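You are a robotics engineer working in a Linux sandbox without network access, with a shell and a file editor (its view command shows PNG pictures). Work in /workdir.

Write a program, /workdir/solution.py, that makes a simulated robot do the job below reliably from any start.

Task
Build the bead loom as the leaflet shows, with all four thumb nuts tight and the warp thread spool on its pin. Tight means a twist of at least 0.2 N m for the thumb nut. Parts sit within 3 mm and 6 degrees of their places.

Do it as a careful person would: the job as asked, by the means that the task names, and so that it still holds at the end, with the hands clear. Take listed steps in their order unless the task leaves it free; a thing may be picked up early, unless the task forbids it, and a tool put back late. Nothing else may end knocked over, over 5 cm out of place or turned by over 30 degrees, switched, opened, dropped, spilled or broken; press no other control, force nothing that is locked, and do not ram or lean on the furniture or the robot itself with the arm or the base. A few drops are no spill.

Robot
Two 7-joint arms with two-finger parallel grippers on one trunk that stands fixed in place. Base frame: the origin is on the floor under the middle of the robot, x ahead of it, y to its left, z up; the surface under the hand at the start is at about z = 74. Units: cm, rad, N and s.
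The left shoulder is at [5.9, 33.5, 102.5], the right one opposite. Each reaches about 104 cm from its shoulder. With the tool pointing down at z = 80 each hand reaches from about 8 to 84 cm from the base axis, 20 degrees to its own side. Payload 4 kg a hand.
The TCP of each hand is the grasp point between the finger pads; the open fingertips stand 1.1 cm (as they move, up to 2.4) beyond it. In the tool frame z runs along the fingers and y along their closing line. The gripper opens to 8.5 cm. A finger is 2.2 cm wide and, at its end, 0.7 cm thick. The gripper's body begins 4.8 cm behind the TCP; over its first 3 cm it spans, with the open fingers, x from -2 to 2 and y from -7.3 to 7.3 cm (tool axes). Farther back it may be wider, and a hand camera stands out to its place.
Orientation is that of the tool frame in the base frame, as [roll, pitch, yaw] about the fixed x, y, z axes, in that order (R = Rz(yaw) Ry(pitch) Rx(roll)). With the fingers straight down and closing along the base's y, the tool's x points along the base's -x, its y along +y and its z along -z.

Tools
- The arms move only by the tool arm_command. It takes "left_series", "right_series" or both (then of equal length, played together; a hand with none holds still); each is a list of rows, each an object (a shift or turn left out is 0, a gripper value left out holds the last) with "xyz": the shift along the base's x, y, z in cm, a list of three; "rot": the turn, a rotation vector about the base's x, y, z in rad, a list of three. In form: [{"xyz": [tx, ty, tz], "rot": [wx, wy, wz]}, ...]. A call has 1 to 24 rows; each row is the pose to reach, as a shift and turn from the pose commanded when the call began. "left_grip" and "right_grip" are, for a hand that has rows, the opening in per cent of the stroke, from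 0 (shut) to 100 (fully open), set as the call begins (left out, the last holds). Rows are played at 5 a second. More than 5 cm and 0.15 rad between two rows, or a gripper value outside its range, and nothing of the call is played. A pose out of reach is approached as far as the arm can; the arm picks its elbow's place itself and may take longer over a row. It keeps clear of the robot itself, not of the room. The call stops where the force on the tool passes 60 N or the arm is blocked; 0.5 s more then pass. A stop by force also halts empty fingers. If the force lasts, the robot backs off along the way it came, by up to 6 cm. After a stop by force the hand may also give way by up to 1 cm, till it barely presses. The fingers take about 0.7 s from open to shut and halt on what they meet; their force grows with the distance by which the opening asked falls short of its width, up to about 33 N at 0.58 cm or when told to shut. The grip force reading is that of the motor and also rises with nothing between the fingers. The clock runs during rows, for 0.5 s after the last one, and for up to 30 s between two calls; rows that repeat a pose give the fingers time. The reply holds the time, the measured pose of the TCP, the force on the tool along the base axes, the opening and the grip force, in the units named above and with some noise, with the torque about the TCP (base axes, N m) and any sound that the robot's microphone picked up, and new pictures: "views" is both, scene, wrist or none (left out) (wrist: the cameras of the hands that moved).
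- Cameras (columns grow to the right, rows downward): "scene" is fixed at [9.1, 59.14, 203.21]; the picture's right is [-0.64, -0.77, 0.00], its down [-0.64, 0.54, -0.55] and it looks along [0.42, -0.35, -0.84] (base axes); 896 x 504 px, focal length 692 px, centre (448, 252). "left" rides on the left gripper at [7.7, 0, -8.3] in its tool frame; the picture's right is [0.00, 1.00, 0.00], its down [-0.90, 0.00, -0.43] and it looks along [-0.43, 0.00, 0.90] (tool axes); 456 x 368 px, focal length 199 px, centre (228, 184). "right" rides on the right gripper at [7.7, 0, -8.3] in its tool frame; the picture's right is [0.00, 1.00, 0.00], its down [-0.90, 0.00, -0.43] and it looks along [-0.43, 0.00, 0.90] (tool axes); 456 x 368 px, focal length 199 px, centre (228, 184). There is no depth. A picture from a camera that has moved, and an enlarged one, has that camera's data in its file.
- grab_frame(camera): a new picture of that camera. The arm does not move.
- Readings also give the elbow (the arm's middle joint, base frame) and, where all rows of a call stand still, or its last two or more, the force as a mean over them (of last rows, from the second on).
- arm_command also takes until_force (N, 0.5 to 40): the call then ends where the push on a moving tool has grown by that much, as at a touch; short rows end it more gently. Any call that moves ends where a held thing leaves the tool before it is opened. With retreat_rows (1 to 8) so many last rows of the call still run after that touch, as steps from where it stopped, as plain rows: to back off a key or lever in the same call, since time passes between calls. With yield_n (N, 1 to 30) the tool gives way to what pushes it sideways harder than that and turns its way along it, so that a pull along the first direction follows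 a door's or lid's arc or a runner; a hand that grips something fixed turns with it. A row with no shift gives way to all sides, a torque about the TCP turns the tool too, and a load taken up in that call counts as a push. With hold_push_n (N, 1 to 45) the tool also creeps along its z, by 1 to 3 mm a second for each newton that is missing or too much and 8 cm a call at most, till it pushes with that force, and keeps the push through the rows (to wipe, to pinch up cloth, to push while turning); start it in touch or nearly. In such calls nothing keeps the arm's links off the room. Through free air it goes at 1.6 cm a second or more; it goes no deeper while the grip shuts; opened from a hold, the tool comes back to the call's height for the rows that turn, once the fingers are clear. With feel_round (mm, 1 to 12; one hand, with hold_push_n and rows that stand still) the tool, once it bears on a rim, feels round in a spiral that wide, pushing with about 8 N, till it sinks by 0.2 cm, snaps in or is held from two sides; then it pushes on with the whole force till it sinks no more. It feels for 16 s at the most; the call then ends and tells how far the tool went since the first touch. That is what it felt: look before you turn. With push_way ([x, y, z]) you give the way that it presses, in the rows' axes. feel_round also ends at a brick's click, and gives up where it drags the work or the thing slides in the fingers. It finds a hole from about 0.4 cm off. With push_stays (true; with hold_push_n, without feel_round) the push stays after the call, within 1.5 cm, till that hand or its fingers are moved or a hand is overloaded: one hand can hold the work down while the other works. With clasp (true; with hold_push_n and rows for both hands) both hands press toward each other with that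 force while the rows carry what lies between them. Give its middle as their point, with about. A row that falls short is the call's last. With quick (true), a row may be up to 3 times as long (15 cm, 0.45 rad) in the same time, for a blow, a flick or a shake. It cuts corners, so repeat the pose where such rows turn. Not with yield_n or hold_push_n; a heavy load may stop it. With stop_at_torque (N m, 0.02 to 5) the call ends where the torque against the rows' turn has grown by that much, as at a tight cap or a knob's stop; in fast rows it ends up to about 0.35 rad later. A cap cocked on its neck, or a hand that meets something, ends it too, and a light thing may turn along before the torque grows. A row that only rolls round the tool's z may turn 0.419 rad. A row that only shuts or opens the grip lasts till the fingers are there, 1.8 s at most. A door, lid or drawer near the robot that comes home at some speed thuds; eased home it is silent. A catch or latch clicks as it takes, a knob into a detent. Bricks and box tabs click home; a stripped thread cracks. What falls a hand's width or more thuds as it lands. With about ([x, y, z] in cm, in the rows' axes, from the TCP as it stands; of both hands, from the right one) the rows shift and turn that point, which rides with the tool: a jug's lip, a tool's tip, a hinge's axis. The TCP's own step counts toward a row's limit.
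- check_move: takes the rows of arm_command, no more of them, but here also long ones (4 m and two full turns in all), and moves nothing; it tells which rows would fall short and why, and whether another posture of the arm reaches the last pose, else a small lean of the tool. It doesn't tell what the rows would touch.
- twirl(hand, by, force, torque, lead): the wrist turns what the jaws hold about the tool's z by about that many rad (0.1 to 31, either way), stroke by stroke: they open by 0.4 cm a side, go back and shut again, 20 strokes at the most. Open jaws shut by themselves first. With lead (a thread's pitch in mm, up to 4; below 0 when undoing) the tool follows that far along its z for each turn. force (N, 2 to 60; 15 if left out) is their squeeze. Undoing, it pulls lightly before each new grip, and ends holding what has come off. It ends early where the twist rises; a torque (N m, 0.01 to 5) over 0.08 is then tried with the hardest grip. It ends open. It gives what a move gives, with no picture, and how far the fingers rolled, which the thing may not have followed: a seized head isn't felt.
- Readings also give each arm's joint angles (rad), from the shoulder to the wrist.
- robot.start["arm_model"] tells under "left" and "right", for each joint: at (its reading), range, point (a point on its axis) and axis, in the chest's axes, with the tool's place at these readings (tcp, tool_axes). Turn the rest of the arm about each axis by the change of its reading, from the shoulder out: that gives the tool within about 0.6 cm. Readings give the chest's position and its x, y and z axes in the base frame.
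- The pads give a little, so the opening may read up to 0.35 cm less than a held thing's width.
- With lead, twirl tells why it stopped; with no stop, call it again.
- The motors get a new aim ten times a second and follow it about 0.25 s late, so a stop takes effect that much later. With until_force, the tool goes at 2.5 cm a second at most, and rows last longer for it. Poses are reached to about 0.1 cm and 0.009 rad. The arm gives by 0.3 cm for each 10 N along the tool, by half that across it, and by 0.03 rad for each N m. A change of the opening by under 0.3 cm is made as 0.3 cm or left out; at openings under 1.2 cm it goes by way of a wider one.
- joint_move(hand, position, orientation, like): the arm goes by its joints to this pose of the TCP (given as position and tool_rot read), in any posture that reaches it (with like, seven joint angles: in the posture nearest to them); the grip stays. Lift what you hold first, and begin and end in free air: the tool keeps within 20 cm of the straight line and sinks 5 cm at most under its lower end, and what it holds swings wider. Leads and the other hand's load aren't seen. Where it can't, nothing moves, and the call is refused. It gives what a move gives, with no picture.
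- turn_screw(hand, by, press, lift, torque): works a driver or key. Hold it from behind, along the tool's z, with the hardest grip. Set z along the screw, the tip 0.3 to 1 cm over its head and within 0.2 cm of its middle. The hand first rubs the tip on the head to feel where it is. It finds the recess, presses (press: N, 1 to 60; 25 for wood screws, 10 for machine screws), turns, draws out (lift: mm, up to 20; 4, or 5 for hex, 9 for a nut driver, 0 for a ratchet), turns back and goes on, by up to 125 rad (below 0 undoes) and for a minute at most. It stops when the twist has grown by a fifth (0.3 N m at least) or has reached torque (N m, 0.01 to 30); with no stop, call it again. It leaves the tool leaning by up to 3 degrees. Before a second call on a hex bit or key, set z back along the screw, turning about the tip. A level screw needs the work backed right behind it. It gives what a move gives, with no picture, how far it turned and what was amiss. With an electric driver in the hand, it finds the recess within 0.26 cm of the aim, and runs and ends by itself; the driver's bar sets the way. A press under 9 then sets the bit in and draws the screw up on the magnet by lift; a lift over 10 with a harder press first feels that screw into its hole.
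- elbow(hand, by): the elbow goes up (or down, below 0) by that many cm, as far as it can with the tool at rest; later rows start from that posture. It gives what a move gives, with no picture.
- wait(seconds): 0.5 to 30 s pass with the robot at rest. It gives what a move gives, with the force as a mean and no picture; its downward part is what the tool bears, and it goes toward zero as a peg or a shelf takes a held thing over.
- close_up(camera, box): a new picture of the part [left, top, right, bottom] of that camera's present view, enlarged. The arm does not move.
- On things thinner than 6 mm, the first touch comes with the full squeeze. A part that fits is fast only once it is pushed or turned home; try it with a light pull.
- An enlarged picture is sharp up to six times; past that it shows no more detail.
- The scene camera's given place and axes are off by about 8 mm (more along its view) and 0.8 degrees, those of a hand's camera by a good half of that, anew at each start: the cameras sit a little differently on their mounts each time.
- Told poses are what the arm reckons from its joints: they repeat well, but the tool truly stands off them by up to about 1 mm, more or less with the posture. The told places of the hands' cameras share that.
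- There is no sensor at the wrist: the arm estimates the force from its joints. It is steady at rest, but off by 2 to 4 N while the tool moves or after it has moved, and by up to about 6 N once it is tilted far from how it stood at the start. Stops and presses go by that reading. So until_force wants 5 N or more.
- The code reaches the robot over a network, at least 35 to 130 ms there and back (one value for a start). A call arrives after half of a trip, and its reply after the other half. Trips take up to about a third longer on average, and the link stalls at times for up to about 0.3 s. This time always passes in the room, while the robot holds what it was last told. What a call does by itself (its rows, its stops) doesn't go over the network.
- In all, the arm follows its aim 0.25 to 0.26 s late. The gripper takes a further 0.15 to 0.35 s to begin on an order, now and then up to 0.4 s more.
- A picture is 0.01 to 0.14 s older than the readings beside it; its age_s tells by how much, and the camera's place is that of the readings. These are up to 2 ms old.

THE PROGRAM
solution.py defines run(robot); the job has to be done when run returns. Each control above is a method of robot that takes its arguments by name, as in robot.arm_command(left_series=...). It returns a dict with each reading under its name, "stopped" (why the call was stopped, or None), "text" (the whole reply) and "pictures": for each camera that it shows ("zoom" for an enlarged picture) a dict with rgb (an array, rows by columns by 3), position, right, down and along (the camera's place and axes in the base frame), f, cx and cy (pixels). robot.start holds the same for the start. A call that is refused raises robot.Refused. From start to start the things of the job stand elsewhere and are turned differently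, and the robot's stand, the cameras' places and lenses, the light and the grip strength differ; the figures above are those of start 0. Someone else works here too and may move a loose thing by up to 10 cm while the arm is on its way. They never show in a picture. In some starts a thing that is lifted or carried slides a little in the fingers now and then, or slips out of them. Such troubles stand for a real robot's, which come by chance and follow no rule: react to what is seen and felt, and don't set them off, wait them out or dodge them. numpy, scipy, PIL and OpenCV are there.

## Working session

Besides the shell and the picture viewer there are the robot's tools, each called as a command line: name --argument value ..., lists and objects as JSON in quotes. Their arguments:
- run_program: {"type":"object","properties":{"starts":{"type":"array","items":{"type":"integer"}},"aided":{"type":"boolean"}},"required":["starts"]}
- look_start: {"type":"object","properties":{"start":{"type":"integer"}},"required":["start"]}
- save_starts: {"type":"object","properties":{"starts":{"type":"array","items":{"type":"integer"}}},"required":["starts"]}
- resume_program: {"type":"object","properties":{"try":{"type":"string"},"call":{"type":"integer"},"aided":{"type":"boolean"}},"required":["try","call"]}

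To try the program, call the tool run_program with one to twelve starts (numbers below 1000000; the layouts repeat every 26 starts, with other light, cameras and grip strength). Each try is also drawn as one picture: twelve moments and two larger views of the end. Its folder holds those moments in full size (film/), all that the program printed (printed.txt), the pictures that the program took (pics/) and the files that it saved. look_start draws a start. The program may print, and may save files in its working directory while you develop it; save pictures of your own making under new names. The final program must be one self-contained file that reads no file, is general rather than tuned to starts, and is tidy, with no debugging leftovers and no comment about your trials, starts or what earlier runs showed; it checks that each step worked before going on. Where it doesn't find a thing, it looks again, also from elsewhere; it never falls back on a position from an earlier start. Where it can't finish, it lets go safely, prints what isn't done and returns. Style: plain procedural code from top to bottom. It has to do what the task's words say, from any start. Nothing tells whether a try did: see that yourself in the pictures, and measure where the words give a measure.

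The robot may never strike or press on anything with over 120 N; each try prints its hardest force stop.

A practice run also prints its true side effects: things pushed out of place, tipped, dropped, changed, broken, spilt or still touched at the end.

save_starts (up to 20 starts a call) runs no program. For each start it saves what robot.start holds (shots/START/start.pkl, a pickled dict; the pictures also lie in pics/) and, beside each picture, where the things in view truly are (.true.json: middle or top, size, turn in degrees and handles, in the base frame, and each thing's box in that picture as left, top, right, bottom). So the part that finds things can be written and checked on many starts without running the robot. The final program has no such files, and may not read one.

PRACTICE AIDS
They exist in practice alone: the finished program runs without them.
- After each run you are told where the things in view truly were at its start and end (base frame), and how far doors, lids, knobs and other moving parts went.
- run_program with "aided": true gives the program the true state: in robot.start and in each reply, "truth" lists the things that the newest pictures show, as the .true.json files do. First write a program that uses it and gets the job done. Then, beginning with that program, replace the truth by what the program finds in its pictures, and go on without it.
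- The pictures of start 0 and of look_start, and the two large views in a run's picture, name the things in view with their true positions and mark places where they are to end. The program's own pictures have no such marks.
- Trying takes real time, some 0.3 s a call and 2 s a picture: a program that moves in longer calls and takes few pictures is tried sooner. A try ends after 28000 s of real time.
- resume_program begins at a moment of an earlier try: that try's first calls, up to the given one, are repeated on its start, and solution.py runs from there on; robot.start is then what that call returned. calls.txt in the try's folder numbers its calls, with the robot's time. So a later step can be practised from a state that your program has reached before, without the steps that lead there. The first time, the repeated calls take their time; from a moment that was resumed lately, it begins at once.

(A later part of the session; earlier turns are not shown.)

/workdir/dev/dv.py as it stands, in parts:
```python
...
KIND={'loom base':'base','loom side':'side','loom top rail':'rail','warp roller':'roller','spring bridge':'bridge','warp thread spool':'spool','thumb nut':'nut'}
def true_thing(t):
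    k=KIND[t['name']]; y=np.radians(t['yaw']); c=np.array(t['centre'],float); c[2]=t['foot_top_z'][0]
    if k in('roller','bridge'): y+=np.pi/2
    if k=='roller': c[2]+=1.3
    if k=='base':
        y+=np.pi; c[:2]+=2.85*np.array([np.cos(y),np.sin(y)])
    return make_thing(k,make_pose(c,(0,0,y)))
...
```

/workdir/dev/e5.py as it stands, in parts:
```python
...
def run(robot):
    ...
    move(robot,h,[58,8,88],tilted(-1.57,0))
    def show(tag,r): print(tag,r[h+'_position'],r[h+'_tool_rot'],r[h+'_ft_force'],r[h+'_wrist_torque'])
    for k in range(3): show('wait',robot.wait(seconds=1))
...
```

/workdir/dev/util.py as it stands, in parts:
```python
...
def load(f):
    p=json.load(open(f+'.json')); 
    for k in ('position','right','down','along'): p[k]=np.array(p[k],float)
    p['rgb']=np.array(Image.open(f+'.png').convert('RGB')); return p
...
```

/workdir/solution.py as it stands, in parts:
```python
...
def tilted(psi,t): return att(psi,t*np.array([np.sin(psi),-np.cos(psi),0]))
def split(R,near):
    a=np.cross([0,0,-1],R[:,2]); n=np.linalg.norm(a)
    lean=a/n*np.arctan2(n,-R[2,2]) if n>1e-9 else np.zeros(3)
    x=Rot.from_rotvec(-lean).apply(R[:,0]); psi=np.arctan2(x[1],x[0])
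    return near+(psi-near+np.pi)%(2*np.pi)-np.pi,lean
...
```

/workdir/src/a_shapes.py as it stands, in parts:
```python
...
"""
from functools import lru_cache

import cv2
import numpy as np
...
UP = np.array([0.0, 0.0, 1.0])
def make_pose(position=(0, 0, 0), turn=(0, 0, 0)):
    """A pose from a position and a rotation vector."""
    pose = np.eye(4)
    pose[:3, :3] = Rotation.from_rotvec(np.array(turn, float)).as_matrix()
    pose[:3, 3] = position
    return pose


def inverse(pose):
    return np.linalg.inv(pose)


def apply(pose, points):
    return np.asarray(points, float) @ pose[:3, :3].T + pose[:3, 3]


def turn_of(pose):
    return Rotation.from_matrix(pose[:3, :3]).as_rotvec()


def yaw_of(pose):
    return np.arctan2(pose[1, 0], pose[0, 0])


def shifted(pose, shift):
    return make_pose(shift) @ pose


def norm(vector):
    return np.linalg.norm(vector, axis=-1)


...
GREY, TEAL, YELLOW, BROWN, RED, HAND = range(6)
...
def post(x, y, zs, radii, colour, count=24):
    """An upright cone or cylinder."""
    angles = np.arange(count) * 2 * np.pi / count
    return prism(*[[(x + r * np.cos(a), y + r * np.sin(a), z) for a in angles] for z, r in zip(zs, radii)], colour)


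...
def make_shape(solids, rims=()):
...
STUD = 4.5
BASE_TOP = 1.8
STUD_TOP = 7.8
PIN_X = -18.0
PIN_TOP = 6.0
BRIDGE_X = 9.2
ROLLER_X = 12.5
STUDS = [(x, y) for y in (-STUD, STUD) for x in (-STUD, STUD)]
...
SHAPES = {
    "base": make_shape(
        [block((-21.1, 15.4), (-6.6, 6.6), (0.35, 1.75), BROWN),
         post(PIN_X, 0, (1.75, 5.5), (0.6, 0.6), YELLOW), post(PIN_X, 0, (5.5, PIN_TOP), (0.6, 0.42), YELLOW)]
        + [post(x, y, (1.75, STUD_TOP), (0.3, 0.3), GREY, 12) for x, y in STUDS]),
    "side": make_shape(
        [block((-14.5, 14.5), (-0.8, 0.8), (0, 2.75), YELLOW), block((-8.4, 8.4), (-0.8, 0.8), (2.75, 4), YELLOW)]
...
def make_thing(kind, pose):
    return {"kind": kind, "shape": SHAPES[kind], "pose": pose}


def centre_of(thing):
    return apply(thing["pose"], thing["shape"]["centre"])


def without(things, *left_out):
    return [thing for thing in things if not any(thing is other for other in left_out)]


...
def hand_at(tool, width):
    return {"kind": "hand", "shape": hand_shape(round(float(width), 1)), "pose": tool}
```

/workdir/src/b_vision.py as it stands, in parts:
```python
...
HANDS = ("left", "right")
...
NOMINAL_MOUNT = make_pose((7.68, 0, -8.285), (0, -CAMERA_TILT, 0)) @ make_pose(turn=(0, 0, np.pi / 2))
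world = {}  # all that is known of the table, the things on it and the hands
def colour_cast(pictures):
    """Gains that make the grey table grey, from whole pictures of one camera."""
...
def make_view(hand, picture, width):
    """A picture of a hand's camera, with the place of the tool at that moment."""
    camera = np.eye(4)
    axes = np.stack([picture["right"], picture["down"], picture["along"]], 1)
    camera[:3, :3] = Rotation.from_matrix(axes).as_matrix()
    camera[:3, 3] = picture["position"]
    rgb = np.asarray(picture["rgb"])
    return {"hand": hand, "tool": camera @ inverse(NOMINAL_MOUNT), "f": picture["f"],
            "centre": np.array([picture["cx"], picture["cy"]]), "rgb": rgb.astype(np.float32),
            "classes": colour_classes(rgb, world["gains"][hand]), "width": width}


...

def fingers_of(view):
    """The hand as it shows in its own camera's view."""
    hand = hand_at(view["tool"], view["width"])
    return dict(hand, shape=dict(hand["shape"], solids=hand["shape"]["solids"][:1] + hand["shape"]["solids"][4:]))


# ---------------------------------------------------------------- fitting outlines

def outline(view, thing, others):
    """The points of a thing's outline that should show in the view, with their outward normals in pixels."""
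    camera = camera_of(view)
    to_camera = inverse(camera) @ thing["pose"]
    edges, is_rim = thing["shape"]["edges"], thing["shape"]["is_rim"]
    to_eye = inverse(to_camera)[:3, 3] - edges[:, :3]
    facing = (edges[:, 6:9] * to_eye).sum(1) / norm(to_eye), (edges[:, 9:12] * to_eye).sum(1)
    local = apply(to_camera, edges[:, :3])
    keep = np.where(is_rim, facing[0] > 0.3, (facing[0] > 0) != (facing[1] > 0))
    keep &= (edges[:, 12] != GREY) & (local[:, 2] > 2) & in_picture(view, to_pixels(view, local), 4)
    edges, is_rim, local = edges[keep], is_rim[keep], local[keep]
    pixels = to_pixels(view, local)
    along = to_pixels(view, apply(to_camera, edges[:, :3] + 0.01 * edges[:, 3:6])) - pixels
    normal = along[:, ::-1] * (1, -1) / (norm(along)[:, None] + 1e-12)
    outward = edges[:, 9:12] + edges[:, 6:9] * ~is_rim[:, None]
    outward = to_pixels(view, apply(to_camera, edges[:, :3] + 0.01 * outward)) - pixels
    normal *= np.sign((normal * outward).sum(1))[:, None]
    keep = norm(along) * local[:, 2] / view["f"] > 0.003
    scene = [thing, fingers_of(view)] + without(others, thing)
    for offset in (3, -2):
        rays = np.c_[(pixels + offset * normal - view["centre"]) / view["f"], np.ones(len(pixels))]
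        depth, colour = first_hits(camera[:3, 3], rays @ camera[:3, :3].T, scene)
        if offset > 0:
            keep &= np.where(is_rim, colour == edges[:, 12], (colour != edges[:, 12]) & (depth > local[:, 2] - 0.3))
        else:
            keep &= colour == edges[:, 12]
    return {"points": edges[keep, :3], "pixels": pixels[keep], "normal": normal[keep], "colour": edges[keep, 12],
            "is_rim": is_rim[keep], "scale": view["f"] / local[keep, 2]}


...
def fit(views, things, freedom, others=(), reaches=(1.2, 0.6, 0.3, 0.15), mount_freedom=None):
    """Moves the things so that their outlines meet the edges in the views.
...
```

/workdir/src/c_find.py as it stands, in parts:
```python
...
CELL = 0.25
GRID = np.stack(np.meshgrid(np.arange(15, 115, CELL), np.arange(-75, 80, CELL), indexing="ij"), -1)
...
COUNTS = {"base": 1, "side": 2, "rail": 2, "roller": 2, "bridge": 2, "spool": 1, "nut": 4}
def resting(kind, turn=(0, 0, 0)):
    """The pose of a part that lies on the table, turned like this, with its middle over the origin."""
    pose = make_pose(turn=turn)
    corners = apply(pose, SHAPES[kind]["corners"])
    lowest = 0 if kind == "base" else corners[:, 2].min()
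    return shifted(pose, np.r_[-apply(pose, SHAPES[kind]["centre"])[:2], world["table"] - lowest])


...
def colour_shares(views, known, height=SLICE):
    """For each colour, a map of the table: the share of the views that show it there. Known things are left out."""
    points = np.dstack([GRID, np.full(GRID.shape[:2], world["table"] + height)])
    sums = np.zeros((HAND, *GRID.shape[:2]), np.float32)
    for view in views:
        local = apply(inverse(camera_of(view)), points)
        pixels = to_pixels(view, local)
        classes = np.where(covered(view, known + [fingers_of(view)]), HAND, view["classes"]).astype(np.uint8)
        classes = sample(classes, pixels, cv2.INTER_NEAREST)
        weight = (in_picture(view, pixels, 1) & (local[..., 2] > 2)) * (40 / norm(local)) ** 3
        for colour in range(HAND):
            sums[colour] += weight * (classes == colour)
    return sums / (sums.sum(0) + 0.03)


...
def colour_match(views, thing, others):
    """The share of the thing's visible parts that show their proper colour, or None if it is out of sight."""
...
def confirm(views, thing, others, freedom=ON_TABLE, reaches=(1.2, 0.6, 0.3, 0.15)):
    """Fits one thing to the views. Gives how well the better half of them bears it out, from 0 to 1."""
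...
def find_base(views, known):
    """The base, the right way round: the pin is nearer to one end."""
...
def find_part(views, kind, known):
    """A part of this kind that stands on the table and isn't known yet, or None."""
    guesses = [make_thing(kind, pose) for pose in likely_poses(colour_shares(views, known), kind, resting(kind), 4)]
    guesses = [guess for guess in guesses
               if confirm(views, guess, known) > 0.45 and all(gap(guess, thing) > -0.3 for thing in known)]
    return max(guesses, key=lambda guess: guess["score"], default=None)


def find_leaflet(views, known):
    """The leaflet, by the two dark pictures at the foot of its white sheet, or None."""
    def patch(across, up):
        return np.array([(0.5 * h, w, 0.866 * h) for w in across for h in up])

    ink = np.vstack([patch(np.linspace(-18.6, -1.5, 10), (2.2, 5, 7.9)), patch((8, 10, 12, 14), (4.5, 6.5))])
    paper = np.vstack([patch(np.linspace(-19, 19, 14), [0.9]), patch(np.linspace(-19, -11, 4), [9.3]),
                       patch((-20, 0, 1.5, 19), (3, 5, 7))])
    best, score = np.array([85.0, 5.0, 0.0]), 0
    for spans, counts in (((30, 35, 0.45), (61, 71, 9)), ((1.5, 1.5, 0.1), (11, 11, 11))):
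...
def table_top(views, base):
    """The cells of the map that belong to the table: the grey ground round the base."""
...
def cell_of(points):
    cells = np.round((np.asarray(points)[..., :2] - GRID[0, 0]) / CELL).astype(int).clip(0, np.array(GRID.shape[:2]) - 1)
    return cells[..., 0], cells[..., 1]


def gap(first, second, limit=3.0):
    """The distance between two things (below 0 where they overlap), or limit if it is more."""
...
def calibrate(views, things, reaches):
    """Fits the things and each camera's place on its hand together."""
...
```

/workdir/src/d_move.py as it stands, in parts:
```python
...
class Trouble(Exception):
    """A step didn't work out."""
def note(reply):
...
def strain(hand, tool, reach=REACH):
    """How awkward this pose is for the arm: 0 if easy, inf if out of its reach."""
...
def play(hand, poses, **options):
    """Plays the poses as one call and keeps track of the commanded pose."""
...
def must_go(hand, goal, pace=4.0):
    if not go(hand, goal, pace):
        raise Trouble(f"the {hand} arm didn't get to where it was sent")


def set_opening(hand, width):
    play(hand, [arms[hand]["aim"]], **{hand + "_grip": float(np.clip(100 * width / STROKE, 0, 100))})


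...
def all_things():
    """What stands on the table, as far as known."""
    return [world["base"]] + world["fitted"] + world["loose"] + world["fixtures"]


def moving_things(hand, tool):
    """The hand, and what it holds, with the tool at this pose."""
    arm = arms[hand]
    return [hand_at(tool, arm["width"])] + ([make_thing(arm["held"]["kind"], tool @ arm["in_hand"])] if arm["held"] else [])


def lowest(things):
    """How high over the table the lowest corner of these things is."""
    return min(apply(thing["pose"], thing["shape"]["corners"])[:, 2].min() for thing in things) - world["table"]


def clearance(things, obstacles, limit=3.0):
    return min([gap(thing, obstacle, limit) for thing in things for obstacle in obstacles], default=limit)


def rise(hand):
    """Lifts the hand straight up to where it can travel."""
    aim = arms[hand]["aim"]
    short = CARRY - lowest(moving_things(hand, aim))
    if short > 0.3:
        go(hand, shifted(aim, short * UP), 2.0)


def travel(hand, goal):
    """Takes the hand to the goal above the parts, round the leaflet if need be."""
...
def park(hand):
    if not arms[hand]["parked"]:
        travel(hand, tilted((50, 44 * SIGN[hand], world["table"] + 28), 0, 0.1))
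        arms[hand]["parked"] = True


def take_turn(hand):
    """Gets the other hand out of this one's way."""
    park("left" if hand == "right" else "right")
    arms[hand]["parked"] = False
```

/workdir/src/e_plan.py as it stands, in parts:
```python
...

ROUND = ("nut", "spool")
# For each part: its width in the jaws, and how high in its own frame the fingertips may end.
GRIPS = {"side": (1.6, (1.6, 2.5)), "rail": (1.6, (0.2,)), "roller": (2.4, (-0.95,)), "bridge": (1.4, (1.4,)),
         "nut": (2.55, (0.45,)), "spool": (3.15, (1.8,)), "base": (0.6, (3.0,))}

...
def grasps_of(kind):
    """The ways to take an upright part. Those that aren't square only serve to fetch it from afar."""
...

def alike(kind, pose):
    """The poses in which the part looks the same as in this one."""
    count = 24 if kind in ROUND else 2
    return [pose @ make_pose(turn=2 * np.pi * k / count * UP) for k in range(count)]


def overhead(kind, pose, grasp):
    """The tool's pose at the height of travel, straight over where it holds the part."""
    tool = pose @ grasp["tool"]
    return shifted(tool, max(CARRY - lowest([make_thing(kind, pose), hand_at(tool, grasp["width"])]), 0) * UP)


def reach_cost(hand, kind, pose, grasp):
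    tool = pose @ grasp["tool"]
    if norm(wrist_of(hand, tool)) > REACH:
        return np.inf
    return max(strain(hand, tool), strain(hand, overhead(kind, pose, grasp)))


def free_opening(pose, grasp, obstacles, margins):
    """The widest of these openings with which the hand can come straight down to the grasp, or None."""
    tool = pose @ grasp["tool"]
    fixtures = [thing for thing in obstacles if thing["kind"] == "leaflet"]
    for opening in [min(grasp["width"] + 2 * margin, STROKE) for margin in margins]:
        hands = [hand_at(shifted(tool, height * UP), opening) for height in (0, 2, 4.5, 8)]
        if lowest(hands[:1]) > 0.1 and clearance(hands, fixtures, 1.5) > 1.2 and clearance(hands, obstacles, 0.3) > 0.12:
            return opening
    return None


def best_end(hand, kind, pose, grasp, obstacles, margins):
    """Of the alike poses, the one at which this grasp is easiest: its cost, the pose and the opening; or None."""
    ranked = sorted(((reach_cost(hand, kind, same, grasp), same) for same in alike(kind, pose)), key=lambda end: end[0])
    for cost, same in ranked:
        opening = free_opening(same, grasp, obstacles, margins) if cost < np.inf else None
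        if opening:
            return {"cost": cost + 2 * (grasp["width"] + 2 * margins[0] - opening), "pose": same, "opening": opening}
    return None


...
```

```bash
cd /workdir && python3 - <<'E'
s=open('src/e_plan.py').read()
a=s.index("def best_end")
s=s[:a]+'''def reachable_ends(hand, kind, pose, grasp):
    """The alike poses at which the hand reaches this grasp, each with its cost, the easiest first."""
    ends = [(reach_cost(hand, kind, same, grasp), same) for same in alike(kind, pose)]
    return sorted([end for end in ends if end[0] < np.inf], key=lambda end: end[0])


def free_end(ends, grasp, obstacles, margins):
    """The first of these ends that leaves room for the hand: its pose and the opening; or None."""
    for _, pose in ends:
        opening = free_opening(pose, grasp, obstacles, margins)
        if opening:
            return {"pose": pose, "opening": opening}
    return None


def grasp_cost(hand, kind, grasp):
    """Grasps that have gone wrong before come later."""
    return grasp["cost"] + 3 * world["failures"].count((hand, kind, grasp["cost"]))


def plan_direct(parts, seat):
    """The easiest way to take one of these parts and set it in its seat with the same grasp, or None."""
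    kind, options = parts[0]["kind"], []
    for hand in HANDS:
        for grasp in [grasp for grasp in GRASPS[kind] if grasp["square"]]:
            puts = reachable_ends(hand, kind, seat, grasp)
            for part in parts if puts else ():
                takes = reachable_ends(hand, kind, part["pose"], grasp)
                if takes:
                    cost = grasp_cost(hand, kind, grasp) + takes[0][0] + puts[0][0] + 0.02 * norm(centre_of(part) - seat[:3, 3])
                    options.append((cost, hand, part, grasp, takes, puts))
    for _, hand, part, grasp, takes, puts in sorted(options, key=lambda option: option[0]):
        obstacles = without(all_things(), part)
        take = free_end(takes, grasp, obstacles, TAKE_MARGINS)
        put = take and free_end(puts, grasp, obstacles, PUT_MARGINS)
        if put:
            return {"hand": hand, "part": part, "grasp": grasp, "take": take, "put": put}
    return None


def ways_to_take(parts):
    """The ways in which a hand can take one of these parts, the easiest first."""
    options = []
    for part in parts:
        for hand in HANDS:
            for grasp in GRASPS[part["kind"]]:
                takes = reachable_ends(hand, part["kind"], part["pose"], grasp)
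                if takes:
                    options.append((grasp_cost(hand, part["kind"], grasp) + takes[0][0], hand, part, grasp, takes))
    for _, hand, part, grasp, takes in sorted(options, key=lambda option: option[0]):
        take = free_end(takes, grasp, without(all_things(), part), TAKE_MARGINS)
        if take:
            yield {"hand": hand, "part": part, "grasp": grasp, "take": take}


def free_ground(obstacles):
    """For each cell of the table's map, how far it is to the nearest obstacle or to the table's edge."""
    free = world["top"].astype(np.uint8)
    for thing in obstacles:
        rows, columns = cell_of(apply(thing["pose"], thing["shape"]["corners"]))
        cv2.fillConvexPoly(free, cv2.convexHull(np.c_[columns, rows].astype(np.int32)), 0)
    return cv2.distanceTransform(free, cv2.DIST_L2, 3) * CELL


def free_spot(hand, kind, pose, grasp, obstacles, seat=None):
    """Where the hand can stand the part on the table, near this pose; given a seat, within reach for seating it."""
    room = free_ground(obstacles)
    onward = [(other, way) for other in HANDS for way in GRASPS[kind]
              if seat is not None and way["square"] and way["cost"] < 2 and reachable_ends(other, kind, seat, way)]
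    spots = GRID[::8, ::8][room[::8, ::8] > 4]
    found = []
    for spot in spots[np.argsort(norm(spots - pose[:2, 3]))]:
        for turn in (0, 0.4, -0.4, 0.8, -0.8, 1.2, -1.2, 1.6, -1.6):
            there = make_pose((*spot, 0), (yaw_of(pose) + turn) * UP) @ resting(kind)
            cost = 0.15 * norm(spot - pose[:2, 3]) + 0.5 * abs(turn)
            if room[cell_of(apply(there, SHAPES[kind]["edges"][::7, :3]))].min() < 2.5:
                continue
            cost += reach_cost(hand, kind, there, grasp)
            if seat is not None and cost < np.inf:
                cost += min([reach_cost(other, kind, same, way) + way["cost"] for other, way in onward
                             for same in alike(kind, there)[::4 if kind in ROUND else 1]], default=np.inf)
            if cost < np.inf:
                found.append((cost, there))
        if len(found) > 150:
            break
    return free_end(sorted(found, key=lambda end: end[0]), grasp, obstacles, PUT_MARGINS)


def plan_relay(parts, seat=None, keep_out=()):
    """A way to move one of these parts to a free spot on the table, or None."""
    for plan in islice(ways_to_take(parts), 6):
        obstacles = without(all_things(), plan["part"]) + list(keep_out)
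        plan["put"] = free_spot(plan["hand"], plan["part"]["kind"], plan["take"]["pose"], plan["grasp"], obstacles, seat)
        if plan["put"]:
            return plan
    return None


'''
s=s.replace('''def alike(kind''','''GRASPS = {kind: grasps_of(kind) for kind in GRIPS}
TAKE_MARGINS = (0.9, 0.55, 0.3)  # between each finger and the part
PUT_MARGINS = (0.5, 0.3)


def alike(kind''')
s=s.replace('''"spool": (3.15, (1.8,)), "base": (0.6, (3.0,))}''','''"spool": (3.15, (1.8,)), "stud": (0.6, (3.0,))}''')
s=s.replace('ROUND = ("nut", "spool")','ROUND = ("nut", "spool", "stud")')
open('src/e_plan.py','w').write(s)

s=open('src/a_shapes.py').read()
s=s.replace("from functools import lru_cache\n","from functools import lru_cache\nfrom itertools import islice\n")
s=s.replace('''    "side": make_shape(''','''    "stud": make_shape([post(0, 0, (0, STUD_TOP), (0.3, 0.3), GREY, 12)]),
    "side": make_shape(''')
open('src/a_shapes.py','w').write(s)

s=open('src/b_vision.py').read()
a=s.index("def fingers_of"); b=s.index("# ---------------------------------------------------------------- fitting")
s=s[:a]+'''def foreground(view):
    """The hand, and what it carried, as they show in its own camera's view."""
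    hand = hand_at(view["tool"], view["width"])
    solids = hand["shape"]["solids"]
    return [dict(hand, shape=dict(hand["shape"], solids=solids[:1] + solids[4:]))] + view["carried"]


'''+s[b:]
s=s.replace('"width": width}','"width": width, "carried": []}')
s=s.replace("[thing, fingers_of(view)] + without","[thing] + foreground(view) + without")
open('src/b_vision.py','w').write(s)
s=open('src/c_find.py').read()
s=s.replace("[fingers_of(view)]","foreground(view)")
open('src/c_find.py','w').write(s)
E
cat > src/f_job.py <<'E'
# ---------------------------------------------------------------- keeping track of the table

def missing(kind):
    held = [arm["held"] for arm in arms.values() if arm["held"]]
    return COUNTS[kind] - sum(thing["kind"] == kind for thing in all_things() + held)


def move_loom(pose):
    """Takes the base to be at this pose, and with it all that has been fitted."""
    shift = pose @ inverse(world["base"]["pose"])
    for thing in [world["base"]] + world["fitted"]:
        thing["pose"] = shift @ thing["pose"]


def locate_loom(views):
    """Measures the base anew. False if it doesn't show where it was, nor elsewhere."""
    for anew in (False, True):
        found = find_base(views, world["fixtures"]) if anew else world["base"]
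        if found is None:
            break
        before = world["base"]["pose"]
        move_loom(found["pose"])
        for reaches in ((1.2, 0.6), (0.3, 0.15)):
            base = dict(world["base"])
            score = confirm(views, base, without(all_things(), world["base"]), reaches=reaches)
            move_loom(base["pose"])
        print('   loom', anew, 'score %.2f' % score, (inverse(before) @ base['pose'])[:2, 3], '%.4f' % turn_of(inverse(before) @ base['pose'])[2], base['spread'][:2])  #D
        if score > 0.4:
            return True
        move_loom(before)
    return False


def review(views, parts):
    """Measures these loose parts anew, and forgets those that are gone."""
    for part in parts:
        others, trial = without(all_things(), part), dict(part)
        match = colour_match(views, part, others)
        if match is None:
            continue
        if confirm(views, trial, others) > 0.45:
            part.update(trial)
        elif match < 0.3:
            print('   gone', part['kind'], centre_of(part), match, trial['score'])  #D
            world["loose"] = without(world["loose"], part)
            world["lost_near"] = centre_of(part)


def find_missing(views):
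    for kind in list(COUNTS)[1:]:
        while missing(kind) > 0:
            part = find_part(views, kind, all_things())
            if part is None:
                break
            print('   found', kind, centre_of(part), '%.2f' % part['score'])  #D
            world["loose"].append(part)


def survey_poses(hand):
    """Places from which the camera sees the table; all of them are higher than the leaflet."""
    s, z = SIGN[hand], world["table"]
    return [tilted((50, 38 * s, z + 31), 0, 0), tilted((64, 44 * s, z + 33), 0, 0.5), tilted((64, 6 * s, z + 32), -0.3 * s, 0.7),
            tilted((48, 6 * s, z + 31), -1.4 * s, 0.2), tilted((52, 26 * s, z + 31), 1.3 * s, 0.3)]


def views_of(hand, point, headings=(0, -1.6, 1.3), height=19):
    """Views of a point from some sides, as far as the arm gets there. The camera looks down from nearly above it."""
    take_turn(hand)
    views = []
    for heading in headings:
        for back in range(0, 40, 2):
            near = point[:2] + (back + 4) * (SHOULDERS[hand] - point)[:2] / norm((SHOULDERS[hand] - point)[:2])
            tool = tilted((*near, world["table"] + height), SIGN[hand] * heading, 0.25)
            if strain(hand, tool, REACH - 1) < np.inf and clearance(moving_things(hand, tool), world["fixtures"]) > 2.5:
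                travel(hand, tool)
                views.append(look(hand))
                break
    return views


def nearer_hand(point):
    return "left" if point[1] > 0 else "right"


def search(kind):
    """Looks for a missing part: first where one was lost, then all over the table."""
    views = []
    if world["lost_near"] is not None:
        views = views_of(nearer_hand(world["lost_near"]), world["lost_near"], height=24)
        world["lost_near"] = None
        locate_loom(views)
        review(views, world["loose"])
        find_missing(views)
    if missing(kind) > 0:
        for hand in HANDS:
            take_turn(hand)
            for tool in survey_poses(hand):
                travel(hand, shifted(tool, np.r_[np.random.uniform(-3, 3, 2), 0]))
                views.append(look(hand))
        locate_loom(views)
        review(views, world["loose"])
        find_missing(views)


def get_ready(robot):
    """Brings both arms into their working posture, surveys the table and calibrates the cameras."""
    world.update(robot=robot, table=74.0, mount={hand: NOMINAL_MOUNT for hand in HANDS}, top=np.ones(GRID.shape[:2], bool),
                 base=None, fitted=[], loose=[], fixtures=[], failures=[], lost_near=None)
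    note(robot.start)
    pictures = {hand: [robot.start["pictures"][hand]] for hand in HANDS}
    for hand, arm in arms.items():
        arm.update(held=None, parked=False, aim=arm["tool"])
        home = survey_poses(hand)[0]
        note(robot.joint_move(hand=hand, position=home[:3, 3].tolist(), orientation=[np.pi, 0, 0],
                              like=[-0.2, 0.4, -0.2, 1.4, 0.1, 1.35, 0]))
        arm["aim"] = home
    for hand in HANDS:
        for tool in survey_poses(hand):
            go(hand, tool)
            pictures[hand].append(play(hand, [arms[hand]["aim"]], views="wrist")["pictures"][hand])
        go(hand, survey_poses(hand)[0])
    world["gains"] = {hand: colour_cast(pictures[hand]) for hand in HANDS}
    views = [make_view(hand, picture, STROKE) for hand in HANDS for picture in pictures[hand]]
    base = world["base"] = find_base(views, [])
    if base is None:
        raise Trouble("the base isn't to be seen")
    calibrate(views, [base], (2.0, 1.2, 0.6, 0.3))
    world["top"] = table_top(views, base)
    leaflet = find_leaflet(views, [base])
    world["fixtures"] = [leaflet] if leaflet else []
    find_missing(views)
    for hand in HANDS:
        close = views_of(hand, centre_of(base) + (0, 8 * SIGN[hand], 0), (1.4, 0, -1.4, -2.6), 15)
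        review(close, world["loose"])
        calibrate([view for view in views if view["hand"] == hand] + close, [base] + world["loose"], (0.6, 0.3, 0.15, 0.15))
        print('mount', hand, (inverse(NOMINAL_MOUNT) @ world['mount'][hand])[:3, 3], turn_of(inverse(NOMINAL_MOUNT) @ world['mount'][hand]))  #D


# ---------------------------------------------------------------- taking and putting down

def look_at_part(hand, part, grasp):
    """Measures the part from where the hand is about to take it."""
    tool = part["pose"] @ grasp["tool"]
    tool = tool @ make_pose((0, 0, (overhead(part["kind"], part["pose"], grasp)[2, 3] - tool[2, 3]) / tool[2, 2]))
    take_turn(hand)
    travel(hand, tool)
    set_opening(hand, STROKE)
    views, before = [look(hand)], dict(part)
    if confirm(views, dict(part), all_things_but(part)) < 0.6:
        print('   second look', confirm(views, dict(part), all_things_but(part)))  #D
        views += views_of(hand, centre_of(part), (-1.2, 1.2))
    part["score"] = 0
    review(views, [near for near in world["loose"] if gap(near, part, 6) < 6])
    print('   seen', part['kind'], '%.2f' % part['score'], centre_of(part), centre_of(part) - centre_of(before))  #D
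    if part["score"] == 0:
        world["loose"], world["lost_near"] = without(world["loose"], part), centre_of(part)
    if part["score"] == 0 or norm(centre_of(part) - centre_of(before)) > 1.5:
        raise Trouble(f"the {part['kind']} isn't where it was")


def all_things_but(part):
    return without(all_things(), part)


def close_on(hand, kind, pose, grasp, opening):
    """Comes down on the thing and grips it."""
    tool = pose @ grasp["tool"]
    travel(hand, overhead(kind, pose, grasp))
    set_opening(hand, opening)
    if not go(hand, tool, 0.5, until_force=9) and norm(arms[hand]["tool"][:3, 3] - tool[:3, 3]) > 0.3:
        raise Trouble(f"the hand met something on its way down to the {kind}")
    set_opening(hand, 0)
    print('   grip', hand, kind, arms[hand]['width'], (inverse(tool) @ arms[hand]['tool'])[:3, 3], turn_of(inverse(tool) @ arms[hand]['tool']))  #D
    if not -0.45 < arms[hand]["width"] - grasp["width"] < (0.3 if grasp["square"] else 1.5):
        set_opening(hand, opening)
        raise Trouble(f"the fingers didn't close on the {kind}")


def take(plan):
    hand, part, grasp = plan["hand"], plan["part"], plan["grasp"]
    part["pose"] = plan["take"]["pose"]
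    look_at_part(hand, part, grasp)
    opening = free_opening(part["pose"], grasp, all_things_but(part), TAKE_MARGINS)
    if opening is None:
        raise Trouble(f"there is no room to take the {part['kind']}")
    close_on(hand, part["kind"], part["pose"], grasp, opening)
    # Shutting the jaws has centred the part between them; the rest of the arm's miss stays.
    miss = inverse(arms[hand]["tool"]) @ part["pose"] @ grasp["tool"]
    in_hand = make_pose(miss[:3, 3] * (1, 0, 1), turn_of(miss) * (0, 1, 0)) @ inverse(grasp["tool"])
    arms[hand].update(held=part, in_hand=in_hand, grasp=grasp)
    world["loose"] = without(world["loose"], part)
    rise(hand)
    check_grip(hand)


def check_grip(hand):
    arm = arms[hand]
    if arm["width"] < arm["grasp"]["width"] - 0.6:
        kind, arm["held"], world["lost_near"] = arm["held"]["kind"], None, arm["tool"][:3, 3]
        raise Trouble(f"the {kind} has slipped out of the fingers")


def look_holding(hand):
    """A view with a part in the hand. Notes how the part has slid in the fingers, if it has."""
    arm, view = arms[hand], look(hand)
    check_grip(hand)
    part = make_thing(arm["held"]["kind"], view["tool"] @ arm["in_hand"])
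    if arm["grasp"]["square"]:
        trial = dict(part)
        score = confirm([view], trial, all_things(), (0.6, 0.01, 0.6, 0.002, 0.15, 0.002), (0.8, 0.4, 0.2, 0.15))
        slide = inverse(part["pose"]) @ trial["pose"]
        print('   held %.2f' % score, slide[[0, 2], 3], '%.3f' % turn_of(slide)[1], trial['spread'][[0, 2, 4]], 'w', arm['width'])  #D
        if score > 0.4 and norm(apply(slide, part["shape"]["corners"]) - part["shape"]["corners"]).max() > 0.3:
            print('   SLID')  #D
            part, arm["in_hand"] = trial, inverse(view["tool"]) @ trial["pose"]
    view["carried"] = [part]
    return view


def let_go(hand, opening):
    """Opens the fingers and lifts the hand clear. Gives the part, where it was left."""
    arm = arms[hand]
    part = dict(arm["held"], pose=arm["tool"] @ arm["in_hand"])
    set_opening(hand, opening)
    arm["held"] = None
    rise(hand)
    return part


def put_down(hand, put):
    """Stands the held part on the table."""
    arm = arms[hand]
    kind = arm["held"]["kind"]
    travel(hand, overhead(kind, put["pose"], arm["grasp"]))
    look_holding(hand)
    tool = put["pose"] @ inverse(arm["in_hand"])
    if strain(hand, tool, REACH + 0.6) == np.inf or lowest([hand_at(tool, put["opening"])]) < 0:
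        tool = put["pose"] @ arm["grasp"]["tool"]
    go(hand, shifted(tool, 3 * UP), 2.0)
    go(hand, shifted(tool, -0.05 * UP), 0.3, until_force=6)
    check_grip(hand)
    part = dict(let_go(hand, put["opening"]), pose=put["pose"])
    world["loose"].append(part)


def relay(plan):
    print('relay', plan['hand'], plan['part']['kind'], centre_of(plan['part']), '->', plan['put']['pose'][:2, 3], 'cost %.1f' % plan['grasp']['cost'], plan['grasp']['square'])  #D
    take(plan)
    put_down(plan["hand"], plan["put"])


def clear_hands():
    """After a step has gone wrong: stands what a hand holds on the table, and lifts the hands clear."""
    for hand, arm in arms.items():
        try:
            if arm["held"]:
                check_grip(hand)
                rise(hand)
                put = free_spot(hand, arm["held"]["kind"], arm["tool"] @ arm["in_hand"], arm["grasp"], all_things())
                if put:
                    put_down(hand, put)
        except Trouble as trouble:
            print(trouble)
        if not arm["parked"]:
            rise(hand)


# ---------------------------------------------------------------- building the loom

def loom_seat(x, y, z, yaw=0.0):
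    return make_pose((x, y, z), yaw * UP)


# The leaflet's steps: the part, its seats in the loom's frame, and how high it is when it begins to go in.
STEPS = [
    ("side", [loom_seat(0, y, BASE_TOP) for y in (-STUD, STUD)], STUD_TOP),
    ("roller", [loom_seat(x, 0, BASE_TOP + 3.52, np.pi / 2) for x in (-ROLLER_X, ROLLER_X)], BASE_TOP + 5.3),
    ("bridge", [loom_seat(x, 0, BASE_TOP + 2.75, np.pi / 2) for x in (-BRIDGE_X, BRIDGE_X)], BASE_TOP + 4),
    ("rail", [loom_seat(0, y, BASE_TOP + 4) for y in (-STUD, STUD)], STUD_TOP),
    ("nut", [loom_seat(x, y, BASE_TOP + 5.2) for x, y in STUDS], STUD_TOP),
    ("spool", [loom_seat(PIN_X, 0, BASE_TOP)], PIN_TOP),
]


def studs_in_reach(base, margin):
    """Whether a hand can stand upright over each stud, as it must to turn the nut."""
    def reach(hand, stud):
        return norm(np.r_[stud[:2], world["table"] + CARRY + 2.9 + WRIST] - SHOULDERS[hand])

    return all(min(reach(hand, stud) for hand in HANDS) < REACH - margin for stud in apply(base, [(x, y, 0) for x, y in STUDS]))


def plan_drag():
    """The shortest pull that brings the studs within reach, with the parts that lie in its way."""
    base, options = world["base"], []
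    for angle in np.arange(-0.6, 0.61, 0.2):
        shifts = [length * np.array([-np.cos(angle), np.sin(angle), 0]) for length in np.arange(1, 20, 0.5)]
        shift = next((shift for shift in shifts if studs_in_reach(shifted(base["pose"], shift), 1.2)), None)
        if shift is not None:
            swept = [make_thing("base", shifted(base["pose"], share * shift)) for share in (0.5, 1.15)]
            in_way = [part for part in world["loose"] if clearance([part], swept) < 1.5]
            off_table = not world["top"][cell_of(apply(swept[1]["pose"], base["shape"]["corners"]))].all()
            options.append((norm(shift) + 4 * abs(angle) + 8 * len(in_way) + 30 * off_table, shift, swept, in_way))
    if not options:
        raise Trouble("the base is out of reach")
    return min(options, key=lambda option: option[0])[1:]


def drag_base():
    """Clears the way and pulls the base nearer by the stud that is next to its middle."""
    shift, swept, in_way = plan_drag()
    print('drag', shift, [part['kind'] for part in in_way])  #D
    if in_way:
        plan = plan_relay(in_way[:1], keep_out=swept)
        if plan is None:
            raise Trouble(f"a {in_way[0]['kind']} lies in the base's way")
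        return relay(plan)
    seat = min((loom_seat(-STUD, y, 0) for y in (-STUD, STUD)), key=lambda seat: (world["base"]["pose"] @ seat)[0, 3])
    options = [(cost + grasp_cost(hand, "stud", grasp), hand, grasp, pose) for hand in HANDS for grasp in GRASPS["stud"][:4]
               for cost, pose in reachable_ends(hand, "stud", world["base"]["pose"] @ seat, grasp)]
    for _, hand, grasp, pose in sorted(options, key=lambda option: option[0]):
        if free_opening(pose, grasp, world["loose"] + world["fixtures"], (1.0,)):
            break
    else:
        raise Trouble("no hand can get at the base's stud")
    seat = inverse(world["base"]["pose"]) @ pose
    if not locate_loom(views_of(hand, pose[:3, 3], (0,))) or norm((world["base"]["pose"] @ seat - pose)[:3, 3]) > 1.5:
        raise Trouble("the base isn't where it was")
    close_on(hand, "stud", world["base"]["pose"] @ seat, grasp, 2.6)
    start = arms[hand]["tool"]
    go(hand, shifted(arms[hand]["aim"], shift), 0.5, until_force=20)
    move_loom(shifted(world["base"]["pose"], (arms[hand]["tool"] - start)[:3, 3] * (1, 1, 0)))
    set_opening(hand, 2.6)
    rise(hand)
    locate_loom(views_of(hand, centre_of(world["base"]), (0, -1.4)))


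def true_seat(kind, seat, views):
    """Where the part belongs. Rollers and bridges lie in the sides, which have some play on their studs."""
    pose = world["base"]["pose"] @ seat
    if kind in ("roller", "bridge"):
        sides = [thing for thing in world["fitted"] if thing["kind"] == "side"]
        fit(views, sides, (0.05, 0.05, 0.01, 0.005, 0.001, 0.01), all_things(), (0.3, 0.15))
        notches = [min(apply(side["pose"], [(seat[0, 3], 0, 0), (-seat[0, 3], 0, 0)]), key=lambda notch: norm(notch - pose[:3, 3]))
                   for side in sides]
        print('   notches', [apply(inverse(world['base']['pose']), n)[:2] for n in notches])  #D
        pose = shifted(pose, (np.mean(notches, 0) - pose[:3, 3]) * (1, 1, 0))
    return pose


def insert(hand, seat, entry):
    """Carries the held part to its seat and lowers it in, measuring the loom and the part on the way."""
    arm = arms[hand]
    kind, depth = arm["held"]["kind"], entry - seat[2, 3]
    top = overhead(kind, world["base"]["pose"] @ seat, arm["grasp"])
    views = []
    for forward in (8, 5, 2, 0):
        tool = shifted(top, forward * top[:3, 0] * (1, 1, 0) + 4 * UP)
        if strain(hand, tool) < np.inf and clearance(moving_things(hand, tool), world["fixtures"]) > 2.5:
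            travel(hand, tool)
            views.append(look_holding(hand))
            break
    before = world["base"]["pose"]
    travel(hand, top)
    views.append(look_holding(hand))
    if not locate_loom(views) or norm((world["base"]["pose"] - before)[:3, 3]) > 1.5:
        raise Trouble("the base isn't where it was")
    for offset in ((0, 0), (0, 0), (0.15, 0), (-0.15, 0), (0, 0.15), (0, -0.15), (0.3, 0), (-0.3, 0)):
        tool = true_seat(kind, seat, views) @ inverse(arm["in_hand"])
        must_go(hand, shifted(tool, (depth + 1.5) * UP), 2.0)
        views = views[:2] + [look_holding(hand)]
        if not locate_loom(views):
            raise Trouble("the base isn't where it was")
        tool = true_seat(kind, seat, views) @ make_pose((*offset, 0)) @ inverse(arm["in_hand"])
        if kind == "nut" and (norm(arm["in_hand"][:2, 3]) > 0.2 or arm["in_hand"][2, 2] > -0.998):
            raise Trouble("the nut has slid in the fingers")
        must_go(hand, shifted(tool, (depth + 2) * UP), 2.0)
        must_go(hand, shifted(tool, (depth + 0.5) * UP), 0.5)
        print('   miss', (inverse(tool) @ arm['tool'])[:2, 3], turn_of(inverse(tool) @ arm['tool']))  #D
        for force in (6, 10, 14):
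            go(hand, shifted(tool, -0.5 * UP), 0.3, until_force=force)
            left = arm["tool"][2, 3] - tool[2, 3]
            print('   pushed', force, 'left %.2f of %.2f' % (left, depth), (inverse(tool) @ arm['tool'])[:2, 3])  #D
            check_grip(hand)
            if left < 0.2 or kind == "nut":
                return
            if left > depth - 0.4:
                break
    raise Trouble(f"the {kind} doesn't go in")


def tighten(hand):
    """Turns the nut down its stud till it is tight."""
    arm, robot = arms[hand], world["robot"]
    for _ in range(6):
        reply = note(robot.twirl(hand=hand, by=20, lead=1.0, torque=0.25))
        arm["aim"] = arm["tool"]
        print('   twirl', arm['tool'][:3, 3], reply['stopped'], [line for line in reply['text'].split('\n') if 'rolled' in line or 'strokes' in line], reply[hand + '_wrist_torque'], reply[hand + '_ft_force'], '%.2f' % arm['roll'])  #D
        if reply["stopped"]:
            break


def check_seated(hand, part, seat):
    """Whether the part shows in its seat, within the task's limits."""
    set_opening(hand, STROKE)
    views = [look(hand)]
    for more in (False, True):
        if more:
            views += views_of(hand, centre_of(part), (-1.2, 1.2))
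        locate_loom(views)
        trial = dict(part, pose=world["base"]["pose"] @ seat)
        score = confirm(views, trial, all_things(), (0.3, 0.3, 0.3, 0.03, 0.03, 0.03), (0.6, 0.3, 0.15))
        error = inverse(world["base"]["pose"] @ seat) @ trial["pose"]
        print('   seated %.2f' % score, error[:3, 3], turn_of(error))  #D
        if score > 0.45 and norm(error[:3, 3]) < 0.3 and norm(turn_of(error)) < 0.08:
            return True
    return False


def fit_part(kind, seat, entry):
    """One move toward filling this seat: a search, fetching a part nearer, or seating it."""
    if not studs_in_reach(world["base"]["pose"], 0.3) and not world["fitted"]:
        return drag_base()
    parts = [part for part in world["loose"] if part["kind"] == kind]
    if not parts:
        return search(kind)
    plan = plan_direct(parts, world["base"]["pose"] @ seat)
    if plan is None:
        plan = plan_relay(parts, world["base"]["pose"] @ seat)
        if plan is None:
            raise Trouble(f"no hand can bring a {kind} to its seat")
        return relay(plan)
    hand, put = plan["hand"], inverse(world["base"]["pose"]) @ plan["put"]["pose"]
    print('fit', kind, hand, 'cost %.2f' % plan['grasp']['cost'], centre_of(plan['part']), '->', plan['put']['pose'][:2, 3], plan['take']['opening'], plan['put']['opening'])  #D
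    take(plan)
    insert(hand, put, entry)
    if kind == "nut":
        tighten(hand)
    part = let_go(hand, max(plan["put"]["opening"], arms[hand]["width"]))
    if not check_seated(hand, part, put):
        print('   NOT SEATED')  #D
    world["fitted"].append(dict(part, seat=seat, pose=world["base"]["pose"] @ put))


def is_filled(seat):
    return any(thing["seat"] is seat for thing in world["fitted"])


def build():
    for kind, seats, entry in STEPS:
        for seat in sorted(seats, key=lambda seat: -(world["base"]["pose"] @ seat)[0, 3]):
            for _ in range(14):
                try:
                    fit_part(kind, seat, entry)
                except Trouble as trouble:
                    print(f"Trying again: {trouble}.")
                    clear_hands()
                if is_filled(seat):
                    break
            else:
                raise Trouble(f"a {kind} couldn't be fitted")


def run(robot):
    try:
        get_ready(robot)
        build()
        print("The loom is built.")
    except (Trouble, robot.Refused) as trouble:
        print(f"The loom isn't finished: {trouble}.")
    for hand in HANDS:
        park(hand)
E
cat > dev/hook.py <<'E'


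import pickle as _pk, builtins as _bi, time as _tm, traceback as _tb
np.set_printoptions(precision=3, suppress=True, linewidth=200)
_LOG = []; _S = {'t': 0, 'n': 0}
def print(*a): _bi.print('[%d %.0f]' % (_S['n'], _S['t']), *a, flush=True)
class _Spy:
    def __init__(s, r): s.r = r; s.start = r.start; s.Refused = r.Refused
    def __getattr__(s, k):
        f = getattr(s.r, k)
        def g(*a, **kw):
            _S['n'] += 1
            r = f(*a, **kw); _S['t'] = r.get('time', _S['t']); _S['last'] = r
            snd = [l for l in r.get('text', '').split('\n') if 'sound' in l.lower() or 'heard' in l.lower()]
            if snd: print('   SOUND', snd)
            return r
        return g
_look = look
def look(hand):
    v = _look(hand); a = arms[hand]; r = _S['last']
    _LOG.append(dict(n=_S['n'], hand=hand, pic=r['pictures'][hand], width=a['width'], truth=r.get('truth'), mount=world['mount'][hand],
                     held=(a['held']['kind'], a['in_hand']) if a['held'] else None,
                     things=[(t['kind'], t['pose']) for t in all_things()], nfit=len(world['fitted'])))
    return v
_run = run
def run(robot):
    t0 = _tm.process_time()
    try: _run(_Spy(robot))
    except Exception: _bi.print(_tb.format_exc())
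    print('cpu %.0f' % (_tm.process_time() - t0))
    _pk.dump((_LOG, world.get('gains')), open('looks.pkl', 'wb'))
E
cat > dev/build.py <<'E'
import glob,sys,re
src=''.join(open(f).read() for f in sorted(glob.glob('/workdir/src/[a-z]_*.py')))
if 'final' in sys.argv:
    src=''.join(l for l in src.splitlines(True) if not l.rstrip().endswith('#D'))
else:
    src+=open('/workdir/dev/hook.py').read()
    for f in sys.argv[1:]: src+=open(f).read()
open('/workdir/solution.py','w').write(src); compile(src,'s','exec'); print(len(src.splitlines()),'lines')
E
python3 dev/build.py; python3 -m pyflakes solution.py 2>/dev/null | head
cat > dev/t12.py <<'E'
# offline planning over the layouts, from the true places
import json,glob
exec(open('/workdir/dev/dv.py').read())
for f in sorted(glob.glob('/workdir/src/[d-z]_*.py')): exec(compile(open(f).read(),f,'exec'))
for i in map(int,sys.argv[1:]):
    T={}
    for f in glob.glob(f'/workdir/shots/{i}/**/*.true.json',recursive=True):
        J=json.load(open(f)); J=J if isinstance(J,list) else J.get('things',J)
        for t in J: T[t['name'],tuple(t['centre'])]=t
    th=[true_thing(t) for t in T.values() if t['name'] in KIND]
    base=[t for t in th if t['kind']=='base'][0]; c=centre_of(base)
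    lf=make_thing('leaflet',make_pose((max([c[0]+14]+[apply(t['pose'],t['shape']['corners'])[:,0].max()+3 for t in th if abs(centre_of(t)[1]-c[1])<22]),c[1],74)))
    world.update(table=74.,base=base,fitted=[],loose=without(th,base),fixtures=[lf],failures=[],top=(GRID[...,0]>c[0]-19)&(GRID[...,1]<64)&(GRID[...,1]>-54))
    for a in arms.values(): a.update(held=None)
    t0=time.time(); out=['%d n%d'%(i,len(th))]
    def do(plan): plan['part']['pose']=plan['put']['pose']
    while not studs_in_reach(base['pose'],.3):
        shift,swept,in_way=plan_drag()
        if in_way:
            p=plan_relay(in_way[:1],keep_out=swept)
            if not p: out.append('NOCLEAR'); break
            do(p); out.append('clear-'+in_way[0]['kind'])
        else: move_loom(shifted(base['pose'],shift)); out.append('drag%.0f,%.0f'%tuple(shift[:2]))
    for kind,seats,entry in STEPS:
        for seat in sorted(seats,key=lambda seat:-(base['pose']@seat)[0,3]):
            for _ in range(3):
                parts=[p for p in world['loose'] if p['kind']==kind]
                if not parts: break
                p=plan_direct(parts,base['pose']@seat)
                if p:
                    do(p); world['loose']=without(world['loose'],p['part']); world['fitted'].append(p['part']); out.append('%s%s%.1f'%(kind[:2],p['hand'][0].upper(),p['grasp']['cost'])+('' if p['take']['opening']>p['grasp']['width']+1.7 else '!%.1f'%(p['take']['opening']-p['grasp']['width']))); break
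                p=plan_relay(parts,base['pose']@seat)
                if not p: out.append('NOWAY-%s%s'%(kind,[centre_of(q)[:2].round() for q in parts])); break
                out.append('[relay %s %s%.1f %s>%s]'%(kind,p['hand'][0],p['grasp']['cost'],centre_of(p['part'])[:2].round(),p['put']['pose'][:2,3].round())); do(p)
    print(' '.join(out),'%.0fs'%(time.time()-t0),flush=True)
E
(python3 dev/t12.py $(seq 0 12) > /tmp/p1.txt 2>&1 &) ; python3 dev/t12.py $(seq 13 25) > /tmp/p2.txt 2>&1; sleep 5; cat /tmp/p1.txt /tmp/p2.txt
```

```text
1459 lines
0 n14 clear-nut drag-4,0 siL0.0 siL0.9 roR0.0 [relay roller r4.5 [80. -1.]>[79. -1.]] roL1.8 brR0.0 brR0.9 raL0.0!0.6 raL0.4 nuL0.0 nuL0.0 nuR0.0 [relay nut l1.4 [82. 13.]>[71. 25.]] nuL0.0 spR0.4 4s
1 n14 siL0.0 siL0.0 [relay roller r0.9 [ 76. -17.]>[ 75. -17.]] roL1.8 roR1.8 brR1.8 brR0.4 raL0.0 raL0.0 nuL0.0 nuL0.0 [relay nut l0.9 [76. 16.]>[75. 19.]] nuL0.0 [relay nut l1.4 [82. 12.]>[71. 33.]] nuL0.0 spR0.0 5s
2 n14 drag-2,0 siL0.4 siL0.0 roR1.8 roL1.4 brR0.0 brL1.4 raL0.0!1.1 raL0.0 nuL0.0 nuL0.0 nuL0.0 nuL0.0 spR0.0 1s
3 n14 siL0.0 siL0.0 roR0.9 roR0.0 brL0.0 brR0.0 raL0.0 raL0.0 nuL0.0!1.1 nuR0.0 nuL0.0 nuL0.0 spR0.0 1s
4 n14 clear-nut drag-3,0 siL0.0 siL0.4 roL2.2 roR0.4 brL1.8 brR0.4 raL0.4 NOWAY-rail[array([84.,  9.])] nuL0.0 nuL0.0 nuL0.0 [relay nut r0.9 [ 79. -13.]>[ 69. -15.]] nuR0.0 spR0.0 2s
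5 n14 siL0.4 siL0.4 roR0.4 [relay roller r4.5 [ 84. -28.]>[ 83. -27.]] roR2.2 brR0.4 brR1.8 raL0.0 raL0.0 nuL0.0 [relay nut r0.0 [ 53. -27.]>[ 51. -15.]] nuL0.0 nuR0.0 [relay nut l0.9 [78.  8.]>[55.  5.]] nuL0.0 spR0.0 4s
6 n14 clear-nut clear-nut drag-5,0 siL0.4 siL0.4 roR0.0 [relay roller r5.1 [90. -8.]>[81. -7.]] roL1.4 brR0.4 [relay bridge r2.7 [ 82. -27.]>[ 81. -27.]] brR1.8 raL0.4 raL0.0 nuL0.0 nuL0.0 [relay nut r0.4 [ 76. -17.]>[ 71. -19.]] nuR0.0 [relay nut r1.8 [83.  1.]>[59. 31.]] nuL0.0!1.1 spR0.0 7s
7 n14 clear-nut drag-2,-0 siL0.9 siL0.0 roR0.4 roR1.4 brR0.0 brR0.4 raL0.9 raL0.0 nuR0.0 nuL0.0 nuL0.0 [relay nut l1.4 [80.  3.]>[71. 25.]] nuL0.0 spR0.9 2s
8 n14 clear-nut clear-nut drag-8,-2 siL0.9 siL0.0 roR0.0 roR1.8 brR0.0 brR0.4 raL0.4 raL0.0 nuR0.0 nuL0.0 nuL0.0 nuL0.0 spR0.0 1s
9 n14 siL0.0 siL0.0 roR0.0!1.1 roR0.4 brR0.0 brR0.0 raL0.0 raL0.0 nuL0.0 nuL0.0 nuR0.0!1.1 nuL0.0 spR0.0 1s
10 n14 drag-3,1 siL0.4 siL0.4 roR0.4 [relay roller r4.5 [ 82. -18.]>[ 81. -25.]] roR1.8 brR0.4 brR1.8 raL0.4 raL1.4!1.1 nuL0.0 nuL0.0 nuR0.0 [relay nut l1.4 [83. 17.]>[71. 31.]] nuL0.0 spL1.4 3s
13 n14 clear-nut clear-nut drag-5,0 siL2.2!0.6 siL0.0 roR1.8 roR0.0 brR1.4 brR0.0 raL0.4 raL0.0 nuL0.0 nuL0.0 nuR0.0 nuR0.0!0.6 spL0.9 4s
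14 n14 siL0.0 siL0.0 roR0.4 roL1.4 brL0.0 brL0.0 raL0.4 raL1.5!0.6 nuL0.0 nuL0.0 nuL0.0 nuL0.0 spR0.0 1s
15 n14 siL0.0 siL0.0 roR1.8 roR0.0 brL1.4 brR0.0 raL0.0 raL0.0 nuL0.0 nuR0.0 nuL0.0 nuR0.0 spR0.0 1s
16 n14 siL0.4 siL0.0 roR0.0 roR0.9 brR0.0 brR0.0 raL0.4 raL0.0 nuR0.0 nuL0.0 nuR0.0 [relay nut l0.9 [79. 10.]>[71. 17.]] nuL0.0 spR0.9 2s
17 n14 siL0.4 siL0.0 roR0.9 roR2.2 brR0.9 brR1.8 raL0.4!1.1 raL0.0 nuL0.0 nuL0.0 nuL0.0 nuL0.0 spR0.4 1s
18 n14 siL0.4 siL0.0 roR1.8 [relay roller r3.9 [ 80. -31.]>[ 77. -31.]] roR1.4 brR0.0 brR0.9 raL0.4!1.1 raL0.0 nuR0.0 nuL0.0 nuR0.0 [relay nut l0.4 [74. 10.]>[71. 25.]] nuL0.0 spR0.0 2s
19 n14 siL0.0 siL0.0 roR0.0 roR0.4 brR0.0 brR0.0 raL0.0 raL0.0 nuR0.0 nuL0.0!0.6 nuR0.0 nuR0.0 spR0.0 1s
20 n14 siL0.0 siL0.0 roR0.0 [relay roller r1.4 [80. -8.]>[77. -5.]] roL1.4 brL0.0 brL1.4 raL0.0 raL0.0 nuL0.0 nuL0.0 nuR0.0 nuL0.0 spR0.4 1s
21 n14 clear-bridge clear-nut clear-nut clear-nut drag-10,-2 siL0.9 siL0.4 roR0.0!1.1 roR2.2 brR0.0 brR0.4 raL0.4 raL0.0 NOWAY-nut[array([61., 39.]), array([58., 43.]), array([63., 47.]), array([69., 49.])] nuL0.0 nuL0.0 nuL0.0 spR0.9 9s
22 n14 clear-nut clear-nut clear-nut drag-12,0 siL1.4 siL0.0 roR1.4 roR0.4 brR0.9 brR0.0 raL1.4 raL0.0 nuL0.0 nuR0.0 nuL0.0 nuL0.0 spL0.0 1s
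23 n14 siL0.4 siL0.0 roR0.4 [relay roller l5.1 [85.  9.]>[81. 25.]] roL1.8 brL0.4 brR2.2 raL0.4 raL0.0 nuL0.0 nuL0.0 nuL0.0 nuL0.0 spR1.8 2s
24 n14 siL0.0 siL0.0 roR0.0 [relay roller r0.0 [ 71. -32.]>[ 67. -27.]] roL1.8 brR0.0 brL0.0 raL0.0 raL0.0 nuL0.0 nuL0.0 nuR0.0 nuL0.0!1.1 spR0.0 1s
25 n14 siL0.0 siL0.0 roR0.0 roR0.0 brL0.0 brR0.0 raR0.0 raL0.0 nuL0.0 nuR0.0 nuL0.0 nuR0.0 spR0.0 1s
```

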